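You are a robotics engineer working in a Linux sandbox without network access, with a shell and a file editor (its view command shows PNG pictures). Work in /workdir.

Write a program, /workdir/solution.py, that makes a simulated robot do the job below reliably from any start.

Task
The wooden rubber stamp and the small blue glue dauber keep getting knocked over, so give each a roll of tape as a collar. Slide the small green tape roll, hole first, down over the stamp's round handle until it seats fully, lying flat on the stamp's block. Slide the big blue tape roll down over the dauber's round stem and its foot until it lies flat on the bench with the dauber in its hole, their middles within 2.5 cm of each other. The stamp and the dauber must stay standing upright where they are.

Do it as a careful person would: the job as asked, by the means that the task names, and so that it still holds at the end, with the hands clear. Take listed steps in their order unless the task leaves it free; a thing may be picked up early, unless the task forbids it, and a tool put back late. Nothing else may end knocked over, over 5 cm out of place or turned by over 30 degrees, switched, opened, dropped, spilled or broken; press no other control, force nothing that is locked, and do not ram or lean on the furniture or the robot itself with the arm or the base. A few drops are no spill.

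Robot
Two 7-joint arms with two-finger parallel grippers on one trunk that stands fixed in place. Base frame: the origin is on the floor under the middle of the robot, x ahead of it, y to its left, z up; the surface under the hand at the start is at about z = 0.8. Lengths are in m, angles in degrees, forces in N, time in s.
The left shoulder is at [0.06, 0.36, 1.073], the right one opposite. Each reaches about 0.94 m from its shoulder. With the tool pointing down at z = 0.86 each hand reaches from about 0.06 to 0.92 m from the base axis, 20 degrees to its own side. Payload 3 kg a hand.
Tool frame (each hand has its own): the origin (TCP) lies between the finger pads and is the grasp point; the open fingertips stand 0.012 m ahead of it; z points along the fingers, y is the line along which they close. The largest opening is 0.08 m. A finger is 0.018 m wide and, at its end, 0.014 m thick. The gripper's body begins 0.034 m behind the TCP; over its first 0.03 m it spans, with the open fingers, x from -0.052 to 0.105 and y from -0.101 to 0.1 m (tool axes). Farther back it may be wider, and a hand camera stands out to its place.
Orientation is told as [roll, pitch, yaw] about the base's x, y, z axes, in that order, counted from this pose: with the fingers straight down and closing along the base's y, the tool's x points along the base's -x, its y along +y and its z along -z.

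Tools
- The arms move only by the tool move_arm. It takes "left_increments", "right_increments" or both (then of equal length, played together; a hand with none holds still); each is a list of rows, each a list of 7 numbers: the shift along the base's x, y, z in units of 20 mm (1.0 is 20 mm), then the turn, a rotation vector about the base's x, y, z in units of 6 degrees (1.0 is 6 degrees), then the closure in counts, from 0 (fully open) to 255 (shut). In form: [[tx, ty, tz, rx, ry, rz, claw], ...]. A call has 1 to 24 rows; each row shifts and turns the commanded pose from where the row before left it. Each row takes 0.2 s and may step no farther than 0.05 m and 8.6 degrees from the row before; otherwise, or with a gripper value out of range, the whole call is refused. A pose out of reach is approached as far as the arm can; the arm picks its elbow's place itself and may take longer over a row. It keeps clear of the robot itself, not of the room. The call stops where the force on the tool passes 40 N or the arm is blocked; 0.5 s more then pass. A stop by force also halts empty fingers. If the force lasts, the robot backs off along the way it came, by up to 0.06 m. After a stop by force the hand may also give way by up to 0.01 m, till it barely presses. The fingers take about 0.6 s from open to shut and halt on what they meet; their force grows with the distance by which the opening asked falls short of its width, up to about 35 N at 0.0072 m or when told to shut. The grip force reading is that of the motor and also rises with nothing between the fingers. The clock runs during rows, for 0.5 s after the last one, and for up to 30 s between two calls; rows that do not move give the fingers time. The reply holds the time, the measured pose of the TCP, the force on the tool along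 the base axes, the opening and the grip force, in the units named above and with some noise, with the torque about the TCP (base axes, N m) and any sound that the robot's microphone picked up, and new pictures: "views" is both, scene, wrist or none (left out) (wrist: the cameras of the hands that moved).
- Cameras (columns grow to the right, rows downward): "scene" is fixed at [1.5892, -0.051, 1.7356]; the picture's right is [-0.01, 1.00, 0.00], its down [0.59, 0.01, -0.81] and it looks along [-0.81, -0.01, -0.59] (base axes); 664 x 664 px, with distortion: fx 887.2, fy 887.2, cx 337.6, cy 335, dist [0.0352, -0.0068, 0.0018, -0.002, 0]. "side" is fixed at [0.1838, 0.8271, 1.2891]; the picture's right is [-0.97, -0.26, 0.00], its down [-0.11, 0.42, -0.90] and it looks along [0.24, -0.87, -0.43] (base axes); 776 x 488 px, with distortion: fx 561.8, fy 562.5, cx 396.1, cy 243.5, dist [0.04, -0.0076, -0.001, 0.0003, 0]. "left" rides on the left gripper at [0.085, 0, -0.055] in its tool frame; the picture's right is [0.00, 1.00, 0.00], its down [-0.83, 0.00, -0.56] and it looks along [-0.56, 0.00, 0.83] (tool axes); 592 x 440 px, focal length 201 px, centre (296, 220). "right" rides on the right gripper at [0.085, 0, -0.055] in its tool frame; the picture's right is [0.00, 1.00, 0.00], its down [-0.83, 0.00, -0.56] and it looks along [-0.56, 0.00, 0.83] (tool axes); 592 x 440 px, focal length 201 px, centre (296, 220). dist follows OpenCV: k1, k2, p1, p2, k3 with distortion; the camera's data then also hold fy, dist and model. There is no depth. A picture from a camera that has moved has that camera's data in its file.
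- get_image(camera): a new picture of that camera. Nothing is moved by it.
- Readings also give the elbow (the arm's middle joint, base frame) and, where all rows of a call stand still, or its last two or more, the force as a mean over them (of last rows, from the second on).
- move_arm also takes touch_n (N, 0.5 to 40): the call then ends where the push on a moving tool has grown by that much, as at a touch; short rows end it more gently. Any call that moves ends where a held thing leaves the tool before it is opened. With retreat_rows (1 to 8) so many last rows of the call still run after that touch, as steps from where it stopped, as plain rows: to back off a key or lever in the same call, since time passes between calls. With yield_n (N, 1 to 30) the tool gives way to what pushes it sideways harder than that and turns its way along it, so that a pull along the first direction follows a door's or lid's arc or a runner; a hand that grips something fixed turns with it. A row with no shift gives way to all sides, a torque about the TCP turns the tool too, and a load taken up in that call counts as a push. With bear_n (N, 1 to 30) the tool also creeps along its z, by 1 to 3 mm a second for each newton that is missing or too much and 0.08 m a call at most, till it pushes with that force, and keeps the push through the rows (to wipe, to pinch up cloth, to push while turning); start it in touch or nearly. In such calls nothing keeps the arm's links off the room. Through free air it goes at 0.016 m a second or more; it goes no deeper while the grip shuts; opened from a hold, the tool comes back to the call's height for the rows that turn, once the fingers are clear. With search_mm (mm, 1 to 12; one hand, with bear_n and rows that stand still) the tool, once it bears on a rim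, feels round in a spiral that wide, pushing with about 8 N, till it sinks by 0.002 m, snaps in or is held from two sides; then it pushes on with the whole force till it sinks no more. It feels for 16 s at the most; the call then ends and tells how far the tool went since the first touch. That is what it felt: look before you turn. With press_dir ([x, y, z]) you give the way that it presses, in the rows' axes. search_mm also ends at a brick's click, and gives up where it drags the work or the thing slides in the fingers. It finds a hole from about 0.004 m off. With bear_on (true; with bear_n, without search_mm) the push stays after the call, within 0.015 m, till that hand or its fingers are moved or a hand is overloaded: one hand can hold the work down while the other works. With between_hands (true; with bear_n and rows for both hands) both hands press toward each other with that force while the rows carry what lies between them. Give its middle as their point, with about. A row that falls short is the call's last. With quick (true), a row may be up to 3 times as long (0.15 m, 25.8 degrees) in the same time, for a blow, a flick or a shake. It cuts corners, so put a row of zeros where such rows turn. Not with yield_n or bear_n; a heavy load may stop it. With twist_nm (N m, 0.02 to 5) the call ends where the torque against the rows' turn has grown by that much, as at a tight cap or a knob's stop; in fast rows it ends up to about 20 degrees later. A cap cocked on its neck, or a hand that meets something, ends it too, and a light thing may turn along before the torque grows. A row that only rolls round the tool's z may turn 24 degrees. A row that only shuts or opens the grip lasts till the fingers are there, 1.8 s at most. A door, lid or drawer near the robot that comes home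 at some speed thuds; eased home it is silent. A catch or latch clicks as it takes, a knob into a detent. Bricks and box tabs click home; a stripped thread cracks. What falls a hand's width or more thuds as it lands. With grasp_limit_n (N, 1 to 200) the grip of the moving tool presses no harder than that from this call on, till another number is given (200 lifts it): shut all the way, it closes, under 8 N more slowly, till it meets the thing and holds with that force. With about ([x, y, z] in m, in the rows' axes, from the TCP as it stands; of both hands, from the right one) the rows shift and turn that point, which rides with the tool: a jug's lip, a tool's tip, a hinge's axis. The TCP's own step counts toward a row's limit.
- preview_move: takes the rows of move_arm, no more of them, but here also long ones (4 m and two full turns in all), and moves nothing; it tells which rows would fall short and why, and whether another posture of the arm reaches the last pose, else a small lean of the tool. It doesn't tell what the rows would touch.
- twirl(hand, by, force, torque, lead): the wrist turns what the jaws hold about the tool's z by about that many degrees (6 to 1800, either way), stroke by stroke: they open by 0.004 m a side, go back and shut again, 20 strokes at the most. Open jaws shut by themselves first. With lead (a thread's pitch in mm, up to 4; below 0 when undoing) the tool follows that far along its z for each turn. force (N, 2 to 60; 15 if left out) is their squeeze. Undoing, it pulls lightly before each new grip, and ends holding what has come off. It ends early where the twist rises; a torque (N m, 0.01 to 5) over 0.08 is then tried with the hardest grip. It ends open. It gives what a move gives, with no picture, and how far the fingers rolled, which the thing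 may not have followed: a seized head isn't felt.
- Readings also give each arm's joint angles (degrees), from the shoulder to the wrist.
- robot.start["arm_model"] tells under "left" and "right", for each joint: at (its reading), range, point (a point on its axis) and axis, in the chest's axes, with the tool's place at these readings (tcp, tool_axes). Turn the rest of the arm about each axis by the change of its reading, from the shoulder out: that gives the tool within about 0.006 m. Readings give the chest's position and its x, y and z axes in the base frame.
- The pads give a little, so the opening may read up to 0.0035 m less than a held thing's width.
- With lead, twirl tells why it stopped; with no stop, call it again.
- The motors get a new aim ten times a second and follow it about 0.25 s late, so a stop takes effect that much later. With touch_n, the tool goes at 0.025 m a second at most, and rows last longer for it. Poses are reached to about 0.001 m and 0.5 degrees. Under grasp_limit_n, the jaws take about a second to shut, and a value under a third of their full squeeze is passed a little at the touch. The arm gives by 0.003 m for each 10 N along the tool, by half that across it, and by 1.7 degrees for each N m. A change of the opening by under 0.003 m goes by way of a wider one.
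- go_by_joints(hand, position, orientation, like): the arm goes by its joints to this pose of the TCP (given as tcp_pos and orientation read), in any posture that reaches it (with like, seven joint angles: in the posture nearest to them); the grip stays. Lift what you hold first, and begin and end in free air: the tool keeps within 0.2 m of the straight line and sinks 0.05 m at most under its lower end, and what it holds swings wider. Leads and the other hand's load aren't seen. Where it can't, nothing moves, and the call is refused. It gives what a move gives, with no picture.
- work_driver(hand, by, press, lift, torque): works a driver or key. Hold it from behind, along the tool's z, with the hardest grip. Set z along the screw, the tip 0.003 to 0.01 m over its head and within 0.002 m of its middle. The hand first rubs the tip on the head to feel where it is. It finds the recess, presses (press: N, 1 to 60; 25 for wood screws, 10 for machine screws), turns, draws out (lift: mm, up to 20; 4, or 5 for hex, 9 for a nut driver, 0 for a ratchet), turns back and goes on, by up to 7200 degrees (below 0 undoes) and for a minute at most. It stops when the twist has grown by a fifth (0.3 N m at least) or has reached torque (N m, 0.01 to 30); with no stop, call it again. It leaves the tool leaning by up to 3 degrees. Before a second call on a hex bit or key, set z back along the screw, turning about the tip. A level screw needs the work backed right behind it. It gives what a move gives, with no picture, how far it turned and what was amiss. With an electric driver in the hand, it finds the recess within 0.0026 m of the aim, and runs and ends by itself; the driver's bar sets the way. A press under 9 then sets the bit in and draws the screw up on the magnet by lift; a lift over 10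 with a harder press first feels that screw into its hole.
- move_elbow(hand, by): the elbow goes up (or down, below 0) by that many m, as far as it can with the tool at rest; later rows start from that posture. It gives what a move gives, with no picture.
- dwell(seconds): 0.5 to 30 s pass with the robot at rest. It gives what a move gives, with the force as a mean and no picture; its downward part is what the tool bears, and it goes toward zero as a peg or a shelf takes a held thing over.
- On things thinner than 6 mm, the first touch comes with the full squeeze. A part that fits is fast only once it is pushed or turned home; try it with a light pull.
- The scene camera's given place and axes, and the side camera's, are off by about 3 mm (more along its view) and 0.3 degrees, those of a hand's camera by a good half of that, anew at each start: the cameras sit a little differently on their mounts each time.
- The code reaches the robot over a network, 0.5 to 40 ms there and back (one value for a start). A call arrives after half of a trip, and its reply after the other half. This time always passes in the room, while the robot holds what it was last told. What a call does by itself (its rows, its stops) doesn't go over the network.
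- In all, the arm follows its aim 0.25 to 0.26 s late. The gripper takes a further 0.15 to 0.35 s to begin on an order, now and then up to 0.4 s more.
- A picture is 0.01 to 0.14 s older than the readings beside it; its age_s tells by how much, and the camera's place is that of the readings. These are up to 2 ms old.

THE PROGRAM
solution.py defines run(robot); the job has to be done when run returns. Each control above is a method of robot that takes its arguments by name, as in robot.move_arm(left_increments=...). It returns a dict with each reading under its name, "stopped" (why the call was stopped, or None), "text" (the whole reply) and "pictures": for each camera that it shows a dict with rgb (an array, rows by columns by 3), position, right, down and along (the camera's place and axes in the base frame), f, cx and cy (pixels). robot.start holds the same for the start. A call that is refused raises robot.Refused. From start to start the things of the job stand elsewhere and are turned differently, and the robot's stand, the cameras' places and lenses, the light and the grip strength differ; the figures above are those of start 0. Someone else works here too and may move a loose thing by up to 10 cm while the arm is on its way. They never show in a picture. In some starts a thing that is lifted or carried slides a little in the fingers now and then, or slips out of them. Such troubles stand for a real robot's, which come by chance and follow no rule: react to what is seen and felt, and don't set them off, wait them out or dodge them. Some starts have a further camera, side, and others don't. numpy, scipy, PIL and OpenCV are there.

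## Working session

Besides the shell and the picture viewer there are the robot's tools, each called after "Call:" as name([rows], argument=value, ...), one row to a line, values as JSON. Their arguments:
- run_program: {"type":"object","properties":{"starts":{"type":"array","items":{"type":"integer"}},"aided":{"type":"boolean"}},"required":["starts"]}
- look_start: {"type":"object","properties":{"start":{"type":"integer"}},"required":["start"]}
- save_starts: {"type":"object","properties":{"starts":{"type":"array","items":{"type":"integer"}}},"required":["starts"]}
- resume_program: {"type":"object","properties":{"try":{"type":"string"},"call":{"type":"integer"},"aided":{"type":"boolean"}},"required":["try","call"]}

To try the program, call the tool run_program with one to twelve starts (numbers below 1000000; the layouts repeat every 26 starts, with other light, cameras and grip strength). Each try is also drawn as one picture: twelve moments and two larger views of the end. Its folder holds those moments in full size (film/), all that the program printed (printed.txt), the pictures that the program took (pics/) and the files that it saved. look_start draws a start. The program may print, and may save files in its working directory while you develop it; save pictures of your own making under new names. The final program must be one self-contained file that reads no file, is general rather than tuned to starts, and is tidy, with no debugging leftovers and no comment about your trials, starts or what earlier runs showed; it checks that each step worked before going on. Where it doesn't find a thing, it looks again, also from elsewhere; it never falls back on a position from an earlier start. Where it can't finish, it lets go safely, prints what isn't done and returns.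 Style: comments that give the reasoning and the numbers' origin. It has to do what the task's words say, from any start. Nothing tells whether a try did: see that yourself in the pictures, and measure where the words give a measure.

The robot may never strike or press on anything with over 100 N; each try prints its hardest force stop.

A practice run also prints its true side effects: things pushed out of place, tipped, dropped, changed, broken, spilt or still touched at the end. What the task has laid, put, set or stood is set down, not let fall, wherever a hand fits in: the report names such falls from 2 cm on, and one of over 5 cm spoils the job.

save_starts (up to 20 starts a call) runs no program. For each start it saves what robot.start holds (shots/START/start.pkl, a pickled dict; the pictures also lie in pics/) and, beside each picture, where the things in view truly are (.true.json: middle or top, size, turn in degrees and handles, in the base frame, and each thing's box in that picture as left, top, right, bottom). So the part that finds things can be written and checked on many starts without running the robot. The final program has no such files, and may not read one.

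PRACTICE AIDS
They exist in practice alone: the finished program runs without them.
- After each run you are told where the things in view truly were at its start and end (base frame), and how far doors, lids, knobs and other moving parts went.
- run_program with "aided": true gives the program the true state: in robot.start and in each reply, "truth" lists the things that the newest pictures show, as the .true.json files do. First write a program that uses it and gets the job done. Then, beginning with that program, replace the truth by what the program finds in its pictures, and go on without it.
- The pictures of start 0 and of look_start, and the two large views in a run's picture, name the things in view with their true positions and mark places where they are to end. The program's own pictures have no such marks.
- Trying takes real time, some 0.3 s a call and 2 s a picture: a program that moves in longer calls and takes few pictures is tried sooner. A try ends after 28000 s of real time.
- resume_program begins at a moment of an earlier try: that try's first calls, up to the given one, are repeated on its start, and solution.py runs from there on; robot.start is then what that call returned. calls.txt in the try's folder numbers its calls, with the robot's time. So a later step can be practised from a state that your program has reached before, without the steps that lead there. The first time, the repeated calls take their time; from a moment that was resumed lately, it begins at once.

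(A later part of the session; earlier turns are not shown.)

```bash
cd /workdir && ls && ls dev src runs && cat src/a_head.py src/b_vision.py
```

```text
dev
pics
runs
shots
solution.py
src
start0
dev:
bench.py
build.py
cam.py
det.pkl
explore_base.py
m0.jpg
m12.jpg
m15.jpg
m18.jpg
m2.py
m21.jpg
m24.jpg
m3.jpg
m6.jpg
m9.jpg
ma.jpg
mb.jpg
mc.jpg
mk.py
mont.py
ov.py
s.jpg
showp.py
sol.py
sweep.py
t1.py
t10.py
t11.py
t12.py
t2.py
t3.py
t4.py
t5.py
t6.py
t7.py
t8.py
t9.py
truth.py
views.pkl
vv.py
wrap.py
x1.py
z.jpg
z1.py
z2.py
z3.py
z4.py
z5.py
z6.py
z7.py
z8.py
z9.py

runs:
003_start2
007_start31
007_start5
007_start57
007_start83
008_start1
008_start4
009_start0
009_start22

src:
a_head.py
b_vision.py
c_bench.py
d_arm.py
e_job.py
"""Collar the rubber stamp with the green tape roll, then the glue dauber with the blue one.

The program finds the bench and the four things by colour and outline, plans each grip and each
move against a model of the arms and of the bench's equipment, measures roll and peg once more
with the hand's camera, and lowers the roll by feel.  After every step it looks whether the step
worked, and if not it carries on from wherever the things then are.

Lengths are in metres and angles in degrees, in the robot's base frame unless a comment says
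otherwise.  "Peg" is the stamp or the dauber.
"""
import itertools

import cv2
import numpy as np
from scipy.spatial.transform import Rotation

BENCH_Z = 0.8                       # the bench's top, from the task
UP = np.array([0.0, 0.0, 1.0])
HANDS = ("left", "right")


class Setback(Exception):
    """A step did not work; the text says what was seen or felt."""


def turn(axis, degrees):
    return Rotation.from_euler(axis, degrees, degrees=True).as_matrix()


def norm(v):
    return np.linalg.norm(v, axis=-1)


def ramp(x, low, high):
    return np.clip((x - low) / (high - low), 0, 1)


class Pose:
    """A place p and a rotation matrix R."""

    def __init__(self, p, R=np.eye(3)):
        self.p, self.R = np.array(p, float), np.array(R, float)

    def __call__(self, points):
        return np.asarray(points) @ self.R.T + self.p

    def __mul__(self, other):
        return Pose(self(other.p), self.R @ other.R)

    def inverse(self):
        return Pose(-self.p @ self.R, self.R.T)

    @property
    def tilt(self):
        return np.degrees(np.arccos(np.clip(self.R[2, 2], -1, 1)))


# ---------------------------------------------------------------------------------------------
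# The things.  Their sizes were measured on close pictures; each has its origin in the middle of
# its underside.
# ---------------------------------------------------------------------------------------------

def turned_part(*profile):
    """Points on a convex solid of revolution, given as (radius, height) pairs."""
    angles = np.linspace(0, 2 * np.pi, 48, endpoint=False)
    return np.array([(r * np.cos(a), r * np.sin(a), z) for r, z in profile for a in angles])


def box_part(xs, ys, zs):
    return np.array(list(itertools.product(xs, ys, zs)), float)


class Thing:
    """parts are the convex pieces that have the thing's colour; radius and height bound it.
    A roll also has a hole, lined by a cardboard core of the outer radius core."""

    def __init__(self, name, colour, radius, height, parts=None, hole=0.0, core=0.0):
        self.name, self.colour, self.radius, self.height = name, colour, radius, height
        self.parts = parts or [turned_part((radius, 0), (radius, height))]
        self.hole, self.core = hole, core
        self.middle = UP * height / 2


GREEN = Thing("green tape roll", "green", 0.031, 0.019, hole=0.0175, core=0.0205)
BLUE = Thing("blue tape roll", "blue", 0.056, 0.025, hole=0.038, core=0.041)
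BLOCK_TOP = 0.0165                  # of the stamp's block, where the green roll comes to lie
STAMP = Thing("rubber stamp", "wood", 0.034, 0.078, [
    box_part((-0.03, 0.03), (-0.0142, 0.0142), (0.005, BLOCK_TOP)),
    turned_part((0.009, BLOCK_TOP), (0.0068, 0.034)),
    turned_part((0.0066, 0.036), (0.0144, 0.056), (0.0154, 0.061), (0.0153, 0.066),
                (0.0133, 0.0708), (0.0095, 0.0745), (0.0045, 0.0768))])
DAUBER = Thing("glue dauber", "blue", 0.025, 0.052, [
    box_part((-0.0195, 0.0195), (-0.0145, 0.0145), (0.009, 0.0135)),
    turned_part((0.0088, 0.0135), (0.0088, 0.049), (0.0063, 0.052))])


# ---------------------------------------------------------------------------------------------
# Seeing
# ---------------------------------------------------------------------------------------------

class View:
    """One picture with its camera, and for each pixel how surely it has each colour."""

    def __init__(self, camera, picture):
        self.camera = camera
        self.origin = np.array(picture["position"], float)
        self.axes = np.array([picture[k] for k in ("right", "down", "along")], float)
        self.focal = np.array([picture["f"], picture.get("fy") or picture["f"]], float)
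        self.centre = np.array([picture["cx"], picture["cy"]]) - 0.5    # as an array index
        self.dist = picture.get("dist")
        self.rgb = cv2.GaussianBlur(np.asarray(picture["rgb"], np.float32), (0, 0), 0.6)
        self.free = np.ones(self.rgb.shape[:2], np.float32)             # 0 where hidden
        # Ratios between the channels don't depend on the brightness (the 10 damps the grain in
        # the dark), and the grey bench and robot tell the colour cast.
        red, green, blue = np.log(self.rgb + 10).transpose(2, 0, 1)
        a, b = red - green, blue - green
        lit = (self.rgb[..., 1] > 40) & (self.rgb.max(axis=2) < 250)
        for limit in (0.2, 0.1):
            grey = lit & (abs(a) < limit) & (abs(b) < limit)
            if grey.any():
                a, b = a - np.median(a[grey]), b - np.median(b[grey])
        # Each ramp is centred about half way from grey to the measured (a, b): green tape
        # (-0.4, -0.35), blue tape and dauber (-0.25, 0.4), wood (0.2, -0.35), hose (0.8, 0).
        self.colour = {
            "green": ramp(np.minimum(-a, -b), 0.05, 0.15),
            "blue": ramp(b - a, 0.22, 0.38) * ramp(b, 0.08, 0.16) * ramp(-a, -0.02, 0.04),
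            "wood": (ramp(a - b, 0.2, 0.36) * ramp(a, 0.04, 0.1) * ramp(-b - 0.4 * a, 0.02, 0.1)
                     * ramp(b, -0.95, -0.75)),
            "red": ramp(a, 0.2, 0.4) * ramp(a + b, 0.1, 0.3)}

    def distort(self, xy):
        if self.dist is None:
            return xy
        k1, k2, p1, p2, k3 = self.dist
        x, y = xy[..., 0], xy[..., 1]
        r2 = np.minimum(x * x + y * y, 2)       # the polynomial folds back far outside the picture
        gain = 1 + r2 * (k1 + r2 * (k2 + r2 * k3))
        return np.stack([x * gain + 2 * p1 * x * y + p2 * (r2 + 2 * x * x),
                         y * gain + 2 * p2 * x * y + p1 * (r2 + 2 * y * y)], -1)

    def project(self, points):
        """The pixels of points, and the pixels per metre there (below 0 behind the camera)."""
        local = (np.asarray(points) - self.origin) @ self.axes.T
        ahead = local[..., 2] > 0.01
        depth = np.where(ahead, local[..., 2], -1)
        uv = self.distort(local[..., :2] / depth[..., None]) * self.focal + self.centre
        return np.where(ahead[..., None], np.clip(uv, -5000, 5000), -5000), self.focal[0] / depth

    def on_level(self, uv, z):
        """Where the rays of pixels come down to the height z (far away if they never do)."""
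        xy = seen = (np.asarray(uv) - self.centre) / self.focal
        for _ in range(4):
            xy = xy + seen - self.distort(xy)
        rays = xy @ self.axes[:2] + self.axes[2]
        return self.origin + rays * (z - self.origin[2]) / np.minimum(rays[..., 2:], -1e-4)

    def hide(self, points):
        """Leave out what lies behind this convex solid."""
        uv, scale = self.project(points)
        if (scale > 0).all():
            cv2.fillConvexPoly(self.free, cv2.convexHull(np.round(uv).astype(np.int32)), 0)


def sample(image, uv, outside=0):
    """The image's values at the pixels uv, of any shape (..., 2)."""
    uv = np.asarray(uv, np.float32)
    grid = uv.reshape(len(uv) if uv.ndim > 1 else 1, -1, 2)
    values = cv2.remap(image, grid, None, cv2.INTER_LINEAR, borderValue=outside)
    return values.reshape(uv.shape[:-1] + image.shape[2:])


def crop(image, corner, size):
    shift = np.array([[1, 0, -corner[0]], [0, 1, -corner[1]]], float)
    return cv2.warpAffine(image, shift, (int(size[0]), int(size[1])), flags=cv2.INTER_NEAREST)


def polygons(view, thing, pose):
    """The thing's look as convex polygons: (corners on the thing, their pixels, sign), with the
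    sign 1 for a coloured part and -1 for a roll's core and hole."""
    shapes = [(part, 1) for part in thing.parts]
    eye = pose.inverse()(view.origin)[2]
    if thing.core and not -0.005 < eye < thing.height + 0.005:
        shapes.append((turned_part((thing.core, thing.height if eye > 0 else 0)), -1))
    found = []
    for points, sign in shapes:
        uv, scale = view.project(pose(points))
        if scale.min() <= 0 or np.ptp(uv, axis=0).max() > 700:
            return []
        order = cv2.convexHull(uv.astype(np.float32), returnPoints=False).ravel()
        found.append((points[order], uv[order], sign))
    return found


def match(view, thing, pose, slide):
    """Slide the thing's silhouette by up to slide metres in the picture.  Gives the best score
    (the share of its colour inside, less that in a band around), the pose there, and the share
    of the silhouette that is in view."""
    shapes = polygons(view, thing, pose)
    if not shapes:
        return 0.0, pose, 0.0
    middle = pose(thing.middle)
    at, scale = view.project(middle)
    band, reach = max(2, round(0.007 * scale)), int(np.ceil(slide * scale))
    pixels = np.vstack([uv for _, uv, _ in shapes])
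    corner = np.floor(pixels.min(axis=0)).astype(int) - band
    size = np.ceil(pixels.max(axis=0)).astype(int) + band + 1 - corner
    inside = np.zeros(size[::-1], np.float32)
    for _, uv, sign in shapes:
        cv2.fillConvexPoly(inside, np.round((uv - corner) * 16).astype(np.int32), max(sign, 0),
                           shift=4)
    around = cv2.dilate(inside, cv2.getStructuringElement(cv2.MORPH_ELLIPSE, (2 * band + 1,) * 2))
    around -= inside
    free = crop(view.free, corner, size)
    in_view = float((inside * free).sum() / max(inside.sum(), 1))
    if in_view < 0.3:
        return 0.0, pose, 0.0
    stencil = free * (inside / (inside * free).sum() - around / max((around * free).sum(), 1))
    patch = crop(view.colour[thing.colour], corner - reach, size + 2 * reach)
    patch *= crop(view.free, corner - reach, size + 2 * reach)
    _, score, _, best = cv2.minMaxLoc(cv2.matchTemplate(patch, stencil, cv2.TM_CCORR))
    moved = view.on_level(at + np.array(best) - reach, middle[2])
    return score, Pose(pose.p + moved - middle, pose.R), in_view


def outline(view, thing, pose):
    """Points on the thing that lie on the border of its colour in this view, with their pixels
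    and the border's normals, which point away from the colour."""
    rims = []
    for points, uv, sign in polygons(view, thing, pose):
        points, uv = np.vstack([points, points[:1]]), np.vstack([uv, uv[:1]])
        sides = np.diff(uv, axis=0)
        normals = sides[:, ::-1] * [1, -1] / np.maximum(norm(sides), 1e-9)[:, None]
        rims.append((points, uv, sign, normals, np.r_[0, np.cumsum(norm(sides))]))
    places, directions = [np.zeros((0, 3))], [np.zeros((0, 2))]
    for rim in rims:
        points, _, sign, normals, along = rim
        stations = np.arange(0.5, along[-1], max(2, along[-1] / 120))
        on_thing = np.stack([np.interp(stations, along, c) for c in points.T], -1)
        pixels = view.project(pose(on_thing))[0]
        keep = np.ones(len(stations), bool)
        for other in rims:
            if other is not rim and sign > 0 and other[2] > 0:      # covered by another part?
                keep &= ((pixels[:, None] - other[1][:-1]) * other[3]).sum(-1).max(axis=1) > 1
        places.append(on_thing[keep])
        directions.append(sign * normals[np.searchsorted(along, stations) - 1][keep])
    places = np.vstack(places)
    return places, view.project(pose(places))[0], np.vstack(directions)


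def edges(view, thing, pose, reach):
    """For each outline point in view, the place within reach metres along its normal where the
    thing's colour ends.  Gives the points, these pixels, the normals and the steps' heights."""
    points, uv, normals = outline(view, thing, pose)
    if len(points):
        around = uv[:, None] + normals[:, None] * np.array([-3, 0, 3])[:, None]
        keep = sample(view.free, around).min(axis=1) > 0.99
        points, uv, normals = points[keep], uv[keep], normals[keep]
    if not len(points):
        return points, uv, normals, np.zeros(0)
    span = max(3, np.ceil(reach * view.project(pose(thing.middle))[1]))
    offsets = np.arange(-span - 3, span + 3.1, 0.5)
    lines = uv[:, None] + normals[:, None] * offsets[:, None]
    colour = sample(view.colour[thing.colour], lines)
    step = cv2.filter2D(colour, -1, np.array([[1] * 4 + [0] * 5 + [-1] * 4]) / 4)
    step *= cv2.erode(sample(view.free, lines), np.ones((1, 13))) * (abs(offsets) <= span)
    rough = np.argmax(step - 0.3 * abs(offsets) / span, axis=1)
    # The colour finds the right edge, the steepest change of the raw picture its exact place.
    slope = norm(np.gradient(sample(view.rgb, lines), axis=1)) ** 4 + 1e-9
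    slope *= abs(offsets - offsets[rough, None]) <= 2
    found = (slope * offsets).sum(axis=1) / slope.sum(axis=1)
    return points, uv + normals * found[:, None], normals, step[np.arange(len(step)), rough]


def fit(views, thing, pose, z_spread=0.003, tilt_spread=0.2, reach=0.008):
    """Fit the thing's outline to its edges in the views, starting at pose, from whose height and
    tilt it may be off by about the spreads.  Gives the pose and the share of the outline in view
    that then lies on an edge (0 if too little of it is in view)."""
    middle, R = pose(thing.middle), pose.R
    stiffness = np.diag(np.r_[0.1, 0.1, z_spread, np.radians([tilt_spread] * 2 + [30])] ** -2)
    change, share = np.zeros(6), 0.0
    for width in np.geomspace(reach, 0.0015, 7):
        normal, pull, hits = stiffness.copy(), -stiffness @ change, []
        for view in views:
            points, found, normals, steps = edges(view, thing, pose, width)
            if not len(points):
                continue
            world = pose(points)
            uv, scale = view.project(world)
            miss = ((found - uv) * normals).sum(axis=1)
            by_shift = np.stack([((view.project(world + 1e-4 * axis)[0] - uv) * normals).sum(axis=1)
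                                 for axis in np.eye(3)], -1) / 1e-4
            jacobian = np.hstack([by_shift, np.cross(world - pose(thing.middle), by_shift)])
            # Neighbours err alike, so an outline counts as 40 points that are good to a pixel.
            weight = ramp(steps, 0.2, 0.6) / (1 + (miss / (0.5 + 0.3 * width * scale)) ** 2) ** 2
            weight *= min(1, 40 / len(points))
            normal += jacobian.T * weight @ jacobian
            pull += jacobian.T * weight @ miss
            hits.extend((steps > 0.3) & (abs(miss) < 1 + 0.001 * scale))
        if len(hits) < 12:
            return pose, 0.0
        change, share = change + np.linalg.solve(normal, pull), float(np.mean(hits))
        turned = Rotation.from_rotvec(change[3:]).as_matrix() @ R
        pose = Pose(middle + change[:3] - turned @ thing.middle, turned)
    return pose, share


def hide_hand(view, tool, opening):
    """Leave the fingers and the palm out of a hand camera's view (their sizes from the task and
    from these pictures, plus 2 mm for the play in the camera's mount)."""
    for side in (-1, 1):
        def slab(inner, outer, x, z):
            return box_part((-x, x), side * (opening / 2 + np.array([inner, outer])), [z])
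        pad_root = slab(-0.003, 0.018, 0.012, -0.011)
        view.hide(tool(np.vstack([slab(-0.003, 0.015, 0.012, 0.014), pad_root])))
        view.hide(tool(np.vstack([pad_root, slab(0.0, 0.031, 0.014, -0.022),
                                  slab(0.0, 0.031, 0.014, -0.045)])))
    view.free[365:] = 0
```

```bash
cd /workdir && cat src/c_bench.py
```

```text
# ---------------------------------------------------------------------------------------------
# The bench.  Its equipment is bolted down, so one plan of it, triangulated from pictures, serves
# once the bench has been found.  The plan has its origin on the bench's top under the press, x
# towards the back wall and y along the bench, away from the press.
# ---------------------------------------------------------------------------------------------

BENCH_TOP = ((-0.441, 0.415), (-0.237, 0.973), (-0.8, 0.0))
FIXED_BOXES = [                                             # spans in x, y and z
    ((0.40, 0.50), (-0.30, 0.98), (0, 1.0)),                # back wall
    ((0.068, 0.098), (0.049, 0.079), (0, 0.15)),            # the press's rear post,
    ((-0.098, -0.068), (-0.079, -0.049), (0, 0.15)),        # front post
    ((-0.036, 0.141), (-0.18, 0.044), (0, 0.065)),          # and table
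    ((0.153, 0.285), (-0.14, 0.102), (0, 0.066)),           # the bins' legs
    ((0.161, 0.285), (-0.14, 0.102), (0, 0.10)),            # and the bins
    ((-0.159, -0.099), (-0.03, -0.006), (0, 0.042)),        # the clamp's block,
    ((-0.159, -0.099), (-0.006, 0.03), (0, 0.005)),         # plate
    ((-0.15, -0.10), (-0.19, -0.09), (0, 0.005)),           # and feet
    ((-0.058, 0.42), (-0.33, -0.15), (0, 0.13)),            # the feeder
    ((-0.142, -0.03), (-0.33, -0.22), (0, 0.09)),           # and its hopper
    ((-0.172, -0.14), (-0.295, -0.265), (0, 1.0)),          # post at the bench's end
    ((-0.235, -0.19), (-0.325, -0.28), (-0.1, 1.0)),        # hanging cable
    ((-0.20, 0.42), (-1.2, -0.32), (-0.8, 1.0)),            # the machine beside the bench
    ((0.10, 0.19), (0.277, 0.58), (0, 0.048)),              # the valve box
    ((0.14, 0.185), (0.297, 0.56), (0, 0.112)),             # and its levers
    ((0.24, 0.40), (0.19, 0.97), (0, 0.08))]                # odds and ends along the wall
FIXED_RODS = [                                              # (from, to, radius)
    ((0, 0, 0.16), (0, 0, 0.30), 0.014),                    # the press's cylinder,
    ((0.089, 0.07, 0.159), (-0.089, -0.07, 0.159), 0.014),  # crossbar
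    ((0, 0, 0.138), (0, 0, 0.155), 0.036),                  # and platen
    ((-0.124, -0.069, 0.031), (-0.126, -0.195, 0.032), 0.011),      # the clamp's cylinder,
    ((-0.111, 0.016, 0), (-0.111, 0.016, 0.137), 0.007),            # air pipe
    ((-0.111, 0.016, 0.124), (-0.111, -0.10, 0.127), 0.006),        # and blue hoses
    ((-0.111, -0.071, 0.127), (-0.115, -0.093, 0.055), 0.005),
    ((-0.112, -0.09, 0.058), (-0.11, -0.19, 0.058), 0.011),
    ((-0.09, -0.105, 0.124), (-0.051, -0.11, 0.03), 0.015)]
RED_HOSE = np.array([                                       # 6 mm thick, and in the way
    (-0.007, 0.02, 0.274), (-0.019, 0.045, 0.274), (-0.021, 0.088, 0.269), (-0.022, 0.112, 0.257),
    (-0.021, 0.133, 0.23), (-0.021, 0.143, 0.195), (-0.021, 0.145, 0.163), (-0.018, 0.136, 0.101),
    (-0.015, 0.137, 0.077), (-0.008, 0.144, 0.05), (0.002, 0.153, 0.032), (0.017, 0.164, 0.019),
    (0.039, 0.182, 0.007), (0.072, 0.21, 0.003), (0.1, 0.227, 0.003), (0.187, 0.246, 0.004)])
LEVER_KNOBS = {"red": (0.165, 0.428, 0.09), "blue": (0.165, 0.488, 0.09),
               "green": (0.165, 0.548, 0.09)}
# The row of trays is loose and is found by itself.  Each entry is a middle, counted from that of
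# the blue parts box, a size, and the colour seen from above; later entries lie in earlier ones.
TRAYS = [
    ((0, 0), (0.135, 0.25, 0.045), "blue"),
    ((0, -0.057), (0.095, 0.095, 0.04), "wood"), ((0, 0.057), (0.095, 0.095, 0.04), "wood"),
    ((-0.005, 0.21), (0.125, 0.125, 0.018), "green"), ((-0.005, 0.21), (0.08, 0.08, 0.013), "wood"),
    ((-0.015, 0.35), (0.1, 0.1, 0.012), "wood"), ((-0.02, 0.485), (0.1, 0.1, 0.012), "wood"),
    ((0.123, 0.035), (0.085, 0.085, 0.03), None), ((0.12, 0.335), (0.07, 0.11, 0.03), "wood"),
    ((0.13, 0.475), (0.1, 0.1, 0.03), None)]
TRAYS_AT = np.array([-0.08, 0.355, 0.0])    # about where that row stands in the plan


def find_trays(views):
    """The pose of the row of trays, from a top view of the colours in centimetre cells."""
    cells = np.stack(np.meshgrid(np.arange(-0.4, 1.9, 0.01), np.arange(-1.4, 1.4, 0.01),
                                 BENCH_Z + 0.025, indexing="ij"), -1)[:, :, 0]
    pixels = [view.project(cells)[0] for view in views]
    seen = sum(sample(view.free, uv) for view, uv in zip(views, pixels)) + 0.5
    colours = ("blue", "green", "wood")
    tops = [sum(sample(view.colour[c] * view.free, uv) for view, uv in zip(views, pixels)) / seen
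            for c in colours]
    half = 58
    window = np.stack(np.meshgrid(*[np.arange(-half, half + 1) * 0.01] * 2, indexing="ij"), -1)

    def best_at(yaw):
        local = window @ turn("z", yaw)[:2, :2]
        drawn = np.full(local.shape[:2], -1)
        for middle, size, colour in TRAYS:
            if colour:
                drawn[(abs(local - middle) < np.array(size[:2]) / 2).all(-1)] = colours.index(colour)
        near = cv2.dilate(np.uint8(drawn >= 0), np.ones((7, 7))) > 0
        score = 0
        for index, top in enumerate(tops):
            inside, around = drawn == index, near & (drawn != index)
            stencil = np.float32(inside / inside.sum() - around / around.sum())
            score = score + cv2.matchTemplate(top, stencil, cv2.TM_CCORR) / len(tops)
        i, j = np.unravel_index(score.argmax(), score.shape)
        return score[i, j], yaw, *cells[i + half, j + half, :2]

    rough = max(best_at(yaw) for yaw in range(-90, 91, 6))[1]
    score, yaw, x, y = max(best_at(rough + change) for change in range(-4, 5))
    return Pose([x, y, BENCH_Z], turn("z", yaw)), score


def find_plan(views, trays):
    """The pose of the bench's plan: near where the trays put it, the one that lays the red hose
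    and the valves' knobs on small marks of their colours in the pictures."""
    hose = np.vstack([np.linspace(a, b, 4, endpoint=False) for a, b in zip(RED_HOSE, RED_HOSE[1:])])
    marks = [("red", hose, 1.0)] + [(colour, [at], 0.15) for colour, at in LEVER_KNOBS.items()]
    gaps = {}
    for view, colour in itertools.product(views, LEVER_KNOBS):
        small = cv2.morphologyEx(view.colour[colour], cv2.MORPH_TOPHAT, np.ones((21, 21)))
        gaps[view, colour] = cv2.distanceTransform(np.uint8(small < 0.3), cv2.DIST_L2, 3)
    plan = trays * Pose(-TRAYS_AT)
    for step, counts in ((0.008, (5, 10, 4)), (0.003, (4, 4, 4)), (0.001, (4, 4, 4))):
        trials = [plan * Pose([i * step, j * step, 0], turn("z", k * step * 150))
                  for i, j, k in itertools.product(*[range(-n, n + 1) for n in counts])]
        score = 0
        for colour, points, weight in marks:
            points = np.array([trial(points) for trial in trials])
            for view in views:
                uv, scale = view.project(points)
                gap = sample(gaps[view, colour], uv, 1e6) / abs(scale)
                score = score + weight * ramp(gap, 0.008 + step, 0).mean(axis=1)
        plan = trials[int(np.argmax(score))]
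    return plan, score.max()


class Solid:
    """A box of these half sizes, or if round a cylinder along the pose's z."""

    def __init__(self, pose, half, round=False):
        self.pose, self.half, self.corner = pose, np.array(half), half[0] if round else 0.0

    def distance(self, points):
        x, y, z = np.moveaxis(abs((points - self.pose.p) @ self.pose.R) - self.half, -1, 0)

        def beyond(a, b):
            return np.where((a > 0) & (b > 0), np.sqrt(a * a + b * b), np.maximum(a, b))
        return beyond(beyond(x + self.corner, y + self.corner) - self.corner, z)


def upright_on(axis):
    """The least rotation that takes z to the axis or its opposite, whichever points upward."""
    axis = axis / norm(axis) * (1 if axis[2] >= 0 else -1)
    return Rotation.from_quat([*np.cross(UP, axis), 1 + axis[2]]).as_matrix()


def box(frame, spans):
    return Solid(frame * Pose(np.mean(spans, axis=1)), np.ptp(spans, axis=1) / 2)


def rod(a, b, radius):
    return Solid(Pose((a + b) / 2, upright_on(b - a)), (radius, radius, norm(b - a) / 2), True)


def solids_of(thing, pose):
    """The thing as an obstacle; a peg is its foot, down to the bench, and its stem."""
    if thing.hole:
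        return [rod(pose.p, pose(UP * thing.height), thing.radius)]
    x, y, z = thing.parts[0].max(axis=0)
    return [box(pose, ((-x, x), (-y, y), (0, z))),
            rod(pose.p, pose(UP * thing.height), thing.parts[-1][:, 0].max())]


def distance(solids, points):
    nearest = np.ones(np.shape(points)[:-1])
    for solid in solids:
        nearest = np.minimum(nearest, solid.distance(points))
    return nearest


class Bench:
    """Where the bench is, and what stands on it apart from the four things."""

    def __init__(self, plan, trays):
        self.plan, self.trays = plan, trays
        self.top = box(plan, BENCH_TOP)
        self.clutter = [box(plan, spans) for spans in FIXED_BOXES]
        self.clutter += [rod(plan(a), plan(b), radius) for a, b, radius in FIXED_RODS]
        self.clutter += [rod(plan(a), plan(b), 0.003) for a, b in zip(RED_HOSE, RED_HOSE[1:])]
        self.clutter += [Solid(trays * Pose([*middle, size[2] / 2]), np.array(size) / 2, not colour)
                         for middle, size, colour in TRAYS]

    def inward(self, points):
        """How far inside the bench's edge the points are, seen from above."""
        return (self.top.half - abs(self.top.pose.inverse()(points)))[..., :2].min(axis=-1)


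def sightings(view, thing, bench, attitudes):
    """The best few poses of the thing in one view, with their scores.  attitudes lists the ways
    in which it may lie, each as its rotation and the height of its middle."""
    marked = (view.colour[thing.colour] * view.free)[::2, ::2] > 0.6
    pixels, found = np.argwhere(marked)[:, ::-1] * 2.0, []
    for R, height in attitudes:
        # Within a cell of 4 cm a thing looks much the same, so one silhouette slides over it.
        places = view.on_level(pixels, height)
        places = places[bench.inward(places) > -0.02, :2] / 0.04
        cells = np.unique(np.round(places * 2), axis=0) / 2
        for cell in np.unique(np.vstack([np.floor(cells), np.ceil(cells)]), axis=0):
            pose = Pose(np.r_[cell * 0.04, height] - R @ thing.middle, R)
            score, pose, in_view = match(view, thing, pose, 0.03)
            found.append((score * min(1, 0.4 + in_view), pose))
    best = []
    for score, pose in sorted(found, key=lambda entry: -entry[0]):
        middle = pose(thing.middle)
        if score < 0.3 or len(best) == 5:
            break
        if (all(norm(middle - other(thing.middle)) > 0.025 for other in best)
                and bench.inward(middle) > 0 and distance(bench.clutter, middle) > 0):
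            best.append(pose)
    return best


def standing(thing):
    """The attitudes of a thing that stands upright, or lies flat, on the bench."""
    return [(turn("z", yaw), BENCH_Z + thing.height / 2)
            for yaw in ([0] if thing.hole else range(0, 180, 30))]


def tumbled(roll):
    """The attitudes of a roll that has fallen: flat on something, leaning, or on its edge."""
    attitudes = [(np.eye(3), BENCH_Z + roll.height / 2 + z) for z in (0.02, 0.045)]
    for tilt, yaws in ((25, range(0, 360, 60)), (55, range(0, 360, 45)), (90, range(0, 180, 20))):
        sine, cosine = np.sin(np.radians(tilt)), np.cos(np.radians(tilt))
        height = BENCH_Z + roll.radius * sine + roll.height / 2 * cosine
        attitudes += [(turn("ZY", (yaw, tilt)), height) for yaw in yaws]
    return attitudes


def confirm(view, thing, pose, slide):
    """The thing's exact pose near the given one, and how well the view bears it out.  A thing in
    plain view scores 0.6 to 0.95; other things of its colour seldom reach 0.35."""
    score, pose, in_view = match(view, thing, pose, slide)
    if score < 0.2:
        return pose, 0.0
    # A roll's outline tells its height and tilt once its radius spans some 20 pixels.
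    large = view.project(pose.p)[1] * thing.radius > 20
    if thing.hole and (large or pose.tilt > 10):
        pose, share = fit([view], thing, pose, 0.02 if large else 0.004, 20)
    else:
        pose, share = fit([view], thing, pose, 0.001)
    score, _, in_view = match(view, thing, pose, 0)
    return pose, score * share * min(1, 0.3 + in_view)


def find(views, thing, bench, attitudes):
    """The likeliest pose of the thing (or None), scored by the best view and half the next."""
    found = [(None, 0.0)]
    for view in views:
        for pose in sightings(view, thing, bench, attitudes):
            pose, score = confirm(view, thing, pose, 0)
            if score < 0.2 or distance(bench.clutter, pose(UP * 0.008)) < -0.008 * bool(thing.hole):
                continue
            votes = [(view, pose, score)] + [(other, *confirm(other, thing, pose, 0.015))
                                             for other in views if other is not view]
            scores = sorted([score for _, _, score in votes] + [0])
            _, pose, _ = max((vote for vote in votes if vote[2] > 0.75 * scores[-1]),
                             key=lambda vote: vote[0].project(vote[1].p)[1])      # the closest view
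            found.append((pose, scores[-1] + 0.5 * scores[-2]))
    return max(found, key=lambda entry: entry[1])
```

```bash
cd /workdir && cat src/d_arm.py
```

```text
# ---------------------------------------------------------------------------------------------
# The arms.  A "stance" is a pose of the tool as (x, y, z, yaw, bank, lean): the hand is turned
# about the vertical by yaw, and leans towards that heading by lean, which keeps the fingers'
# closing line level and the camera on top; bank tilts that line.  The yaw is not wrapped, so that
# a straight way between two stances never takes the last joint through its stop.
# ---------------------------------------------------------------------------------------------

POINTING_DOWN = np.diag([-1.0, 1.0, -1.0])
OUTWARD = {"left": 1, "right": -1}
WIDE_OPEN = 0.08


def tool_axes(stances):
    return turn("ZXY", stances[..., 3:]) @ POINTING_DOWN


def pose_of(stance):
    return Pose(stance[:3], tool_axes(stance))


def stance_of(pose, near_yaw):
    yaw, bank, lean = Rotation.from_matrix(pose.R @ POINTING_DOWN).as_euler("ZXY", degrees=True)
    return np.r_[pose.p, near_yaw + (yaw - near_yaw + 180) % 360 - 180, bank, lean]


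def shifted(stance, by):
    return stance + np.r_[by, 0, 0, 0]


def heading(yaw):
    return turn("z", yaw)[:, 0]


def hand_balls(hand, opening):
    """Balls (x, y, z, radius) in the tool frame that fill the hand, as the pictures show it."""
    finger = [(0.005, 0.007), (0.01, 0.007), (0.012, -0.002), (0.0155, -0.011), (0.019, -0.02),
              (0.021, -0.029)]                  # (out from the pad, z): the tip, then its back
    balls = [(x, side * (opening / 2 + y), z, 0.005)
             for side in (-1, 1) for x in (-0.005, 0.005) for y, z in finger]
    balls += [(0, y, z, r) for z, r, width in (                                     # palm
        (-0.053, 0.021, 0.082), (-0.078, 0.028, 0.075), (-0.105, 0.022, 0.08))
        for y in np.linspace(-width, width, 9)]
    balls += [(-0.036, 0, -0.056, 0.022), (-0.036, 0, -0.075, 0.022),               # box on it
              (0.091, 0, -0.064, 0.021), (0.06, 0, -0.08, 0.01), (0.04, 0, -0.09, 0.01),  # camera
              (0, 0, -0.13, 0.047), (0, OUTWARD[hand] * 0.06, -0.125, 0.033),       # wrist
              (0, 0, -0.17, 0.048), (0, 0, -0.215, 0.048)]
    return np.array(balls)


def roll_balls(roll, pose):
    """Balls along the wall of a roll that has this pose in the tool frame."""
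    r = roll.height / 2
    return np.c_[pose(turned_part((roll.radius - r, r))[::4]), np.full(12, r + 0.002)]


class Arm:
    """Foretells how an arm will stand along a way.  The robot takes the least change of its
    joints for each small step, and so does this."""

    def __init__(self, hand, start):
        model = start["arm_model"][hand]
        chest = Pose(start["chest position"], np.transpose(start["chest axes"]))
        self.hand = hand
        self.points, self.axes = chest(model["point"]), np.array(model["axis"]) @ chest.R.T
        self.tool = chest * Pose(model["tcp"], np.transpose(model["tool_axes"]))
        self.zero = np.radians(model["at"])
        self.low, self.high = np.radians(model["range"]).T
        self.low[3] = np.radians(36)        # at 27 degrees the arm is stretched straight
        self.shoulder = self.points[0]

    def yaws(self, place, step):
        """The yaws that the last joint's range leaves the hand over a place."""
        x, y, _ = place - self.shoulder
        return np.degrees(np.arctan2(y, x)) - OUTWARD[self.hand] * np.arange(-120, 211, step)

    def forward(self, joints):
        """For each row of joint angles, the joints' points and axes and the tool's pose."""
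        R, t, points, axes = np.eye(3), np.zeros((len(joints), 3)), [], []
        for point, axis, angles in zip(self.points, self.axes, (joints - self.zero).T):
            points.append(R @ point + t)
            R = R @ Rotation.from_rotvec(np.outer(angles, axis)).as_matrix()
            axes.append(R @ axis)
            t = points[-1] - R @ point
        return np.stack(points, 1), np.stack(axes, 1), R @ self.tool.p + t, R @ self.tool.R

    def follow(self, joints, ways):
        """The joint angles along ways (way, step, stance), and by how much each step is missed."""
        joints = np.broadcast_to(joints, (len(ways), 7))
        path, misses = [], []
        for stances in ways.transpose(1, 0, 2):
            wanted = tool_axes(stances)
            for _ in range(3):
                points, axes, p, R = self.forward(joints)
                twist = Rotation.from_matrix(wanted @ R.transpose(0, 2, 1)).as_rotvec()
                error = np.hstack([stances[:, :3] - p, 0.2 * twist])
                columns = np.dstack([np.cross(axes, p[:, None] - points), 0.2 * axes])
                gram = columns.transpose(0, 2, 1) @ columns + 2e-5 * np.eye(6)
                change = (columns @ np.linalg.solve(gram, error[..., None]))[..., 0]
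                joints = np.clip(joints + np.clip(change, -0.3, 0.3), self.low, self.high)
            path.append(joints)
            misses.append(norm(error))
        return np.stack(path, 1), np.stack(misses, 1)

    def balls(self, joints, on_tool):
        """Centres (..., ball, 3) and radii of the balls on_tool, and of those of the forearm."""
        points, axes, p, R = self.forward(joints.reshape(-1, 7))
        # Each is (back from the wrist, out to the side on which the forearm bulges, radius).
        forearm = np.array([(0, 0, 0.056), (0, 0.075, 0.056), (0.06, 0.085, 0.04),
                            (0.12, 0.075, 0.04), (0.18, 0.045, 0.05), (0.24, 0, 0.06),
                            (0.31, 0, 0.06)])
        centres = np.hstack([
            p[:, None] + on_tool[:, :3] @ R.transpose(0, 2, 1),
            points[:, 4:5] + OUTWARD[self.hand] * forearm[:, :2] @ axes[:, 4:6],
            points[:, 3:4]])
        return centres.reshape(*joints.shape[:-1], -1, 3), np.r_[on_tool[:, 3], forearm[:, 2], 0.09]


IMPOSSIBLE = 100.0                  # a way that costs this much is not taken


class Planner:
    """Rates and finds ways for one arm, from the stance and the joint angles that it has."""

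    def __init__(self, arm, stance, joints, bench, obstacles):
        self.arm, self.stance, self.joints = arm, stance, joints
        self.bench, self.obstacles = bench, bench.clutter + obstacles

    def rate(self, ways, on_tool, joints=None):
        """For each way its cost, its clearance at each step and the joint angles at its end."""
        path, misses = self.arm.follow(self.joints if joints is None else joints, ways)
        centres, radii = self.arm.balls(path, on_tool)
        # Of what stands on the bench we know the place to a centimetre, of its top the height
        # exactly, so that a third of the clearance is as good there.
        clearance = np.minimum(distance(self.obstacles, centres) - radii,
                               3 * (self.bench.top.distance(centres) - radii) + 0.008).min(axis=-1)
        tight = np.maximum(1 - clearance / 0.03, 0) ** 2
        slack = np.degrees(np.minimum(path - self.arm.low, self.arm.high - path)).min(axis=-1)
        strain = ramp(slack, 20, 0) ** 2
        least = clearance[:, 1:].min(axis=1)
        cost = 6 * tight.max(axis=1) + 6 * tight.mean(axis=1) + 3 * strain.max(axis=1)
        cost += 0.15 * norm(np.diff(path, axis=1)).sum(axis=1) + 100 * misses.max(axis=1)
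        cost += IMPOSSIBLE * ((least < np.minimum(clearance[:, 0] - 0.001, 0)) | (least < -0.015)
                              | (misses.max(axis=1) > 0.002))
        return cost, clearance, path[:, -1]

    def rate_visits(self, visits, on_tool):
        """Rate short ways that begin elsewhere, as the arm would stand after going straight
        there; what it would meet on the way there is left to route."""
        visits = np.array(visits)
        lead, misses = self.arm.follow(self.joints, np.linspace(self.stance, visits[:, 0], 14, axis=1))
        cost, clearance, _ = self.rate(visits, on_tool, lead[:, -1])
        cost += 0.15 * norm(np.diff(lead, axis=1)).sum(axis=1) + 3 * (misses.max(axis=1) > 0.002)
        return cost + IMPOSSIBLE * (clearance.min(axis=1) < 0)

    def route(self, goal, on_tool, laden=False):
        """A way to the goal, and its cost: a Bezier curve, whose two inner control points are
        improved by random trials.  A load is kept low and over the bare bench if that is cheap."""
        s = np.linspace(0, 1, 30)[:, None]
        weights = np.hstack([(1 - s) ** 3, 3 * s * (1 - s) ** 2, 3 * s * s * (1 - s), s ** 3])
        ends = np.array([self.stance, self.stance, goal, goal])
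        trials = np.zeros((25, 4, 6))
        trials[:, 1:3, 2] = list(itertools.product((0, 0.04, 0.1, 0.2, 0.35), repeat=2))
        spread = np.outer([0, 1, 1, 0], [0.12, 0.12, 0.08, 50, 0, 25])
        random = np.random.default_rng(0)
        for attempt in range(14):
            ways = weights @ (ends + trials)
            cost, clearance, _ = self.rate(ways, on_tool)
            steps = norm(np.diff(ways[..., :3], axis=1))
            cost += 2 * steps.sum(axis=1)
            if laden:
                below = ways[:, 1:, :3] * [1, 1, 0] + UP * (BENCH_Z + 0.01)
                risk = (ramp(distance(self.bench.clutter, below), 0.08, 0.03)
                        + 3 * ramp(self.bench.inward(below), 0.1, 0.0)
                        + 8 * np.maximum(ways[:, 1:, 2] - BENCH_Z - 0.1, 0))
                cost += 4 * (risk * steps).sum(axis=1)
            best = np.argmin(cost)
            roomy = clearance[best].min() > min(0.03, *clearance[best, [0, -1]]) - 0.003
            if cost[best] < IMPOSSIBLE and (attempt >= 7 or roomy and attempt >= 3 * laden):
                break
            scales = np.r_[0, random.uniform(0.1, 1, 39)][:, None, None]
            trials = trials[best] + scales * spread * random.standard_normal((40, 4, 6))
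        return ways[best], cost[best]


# ---------------------------------------------------------------------------------------------
# Grips
# ---------------------------------------------------------------------------------------------

class Grip:
    """A way to hold a roll that leaves its hole free.  The green roll is taken across its
    diameter.  The blue one is wider than the jaws and is pinched by its wall, with its middle to
    the given side.  Since rolls are round, the yaw is free both at the pick and over the peg."""

    def __init__(self, roll, hand, lean, side):
        self.roll, self.hand, self.lean, self.side = roll, hand, lean, side
        self.width = roll.radius - roll.hole if side else 2 * roll.radius
        self.opening = min(WIDE_OPEN, self.width + 0.024)
        # The palm is 34 mm behind the TCP and must stay off the peg's top, so the grip is high.
        # Leaning by 45 degrees takes the palm aside and lets the green roll go all the way down;
        # a more upright hand has to let it go a few millimetres early.  The blue roll's curved
        # wall is held best by upright fingers.
        if side:
            self.offset = np.array([0, -side * (roll.radius + roll.hole) / 2, 0.0225])
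            self.cost = abs(lean) / 6
        else:
            self.offset = np.array([0.003 * lean / 45, 0, 0.022 - 0.004 * abs(lean) / 45])
            self.cost = abs(45 - lean) / 20

    def stance(self, lying, yaw):
        """The stance in which this grip takes a roll that has the pose lying."""
        tool = Pose(self.offset, turn("y", self.lean) @ POINTING_DOWN)
        return stance_of(lying * Pose(np.zeros(3), turn("z", yaw)) * tool, yaw)

    def held(self):
        """The roll's pose in the tool frame."""
        return pose_of(self.stance(Pose(np.zeros(3)), 0)).inverse()

    def pick_way(self, lying, yaw):
        """Straight down onto the roll, from 8 cm higher, where the camera sees all of it."""
        low = self.stance(lying, yaw)
        return np.linspace(shifted(low, 0.08 * UP), low, 6)


def grips_for(roll):
    if roll is GREEN:
        return [Grip(roll, hand, lean, 0) for hand in HANDS for lean in (55, 45, 35, 25, 12, 0, -12)]
    return [Grip(roll, hand, lean, side) for hand in HANDS for lean in (0, 15, 30, 45, -12)
            for side in (1, -1)]


def seat_of(peg):
    return BLOCK_TOP if peg is STAMP else 0.0


def carrying(held, place, yaw):
    """The stance of this yaw that has the held roll level, its underside's middle at place."""
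    R = upright_on(POINTING_DOWN @ held.R[:, 2]).T @ POINTING_DOWN
    R = turn("z", yaw - stance_of(Pose(place, R), 0)[3]) @ R
    return stance_of(Pose(place - R @ held.p, R), yaw)


def collar_way(roll, held, peg, stands, yaw):
    """The stances for putting a roll on its peg: beside the peg, 4 cm clear of the roll's edge so
    that the camera sees it past the roll; on to above it; and down to the seat."""
    # The blue roll's hole also holds a finger.  Set 7 mm off the middle, the dauber's foot has
    # at least 5 mm of room both to that finger and to the far wall.
    to_hand = carrying(held, stands.p, yaw)[:3] - stands.p
    aside = 0.007 * np.r_[to_hand[:2], 0] / norm(to_hand[:2]) if roll is BLUE else 0
    seated = carrying(held, stands.p + aside + UP * seat_of(peg), yaw)
    above = shifted(seated, UP * (peg.height - seat_of(peg) + 0.02))
    beside = shifted(above, heading(yaw) * (roll.radius + 0.04))
    return np.vstack([np.linspace(beside, above, 3, endpoint=False), np.linspace(above, seated, 6)])
```

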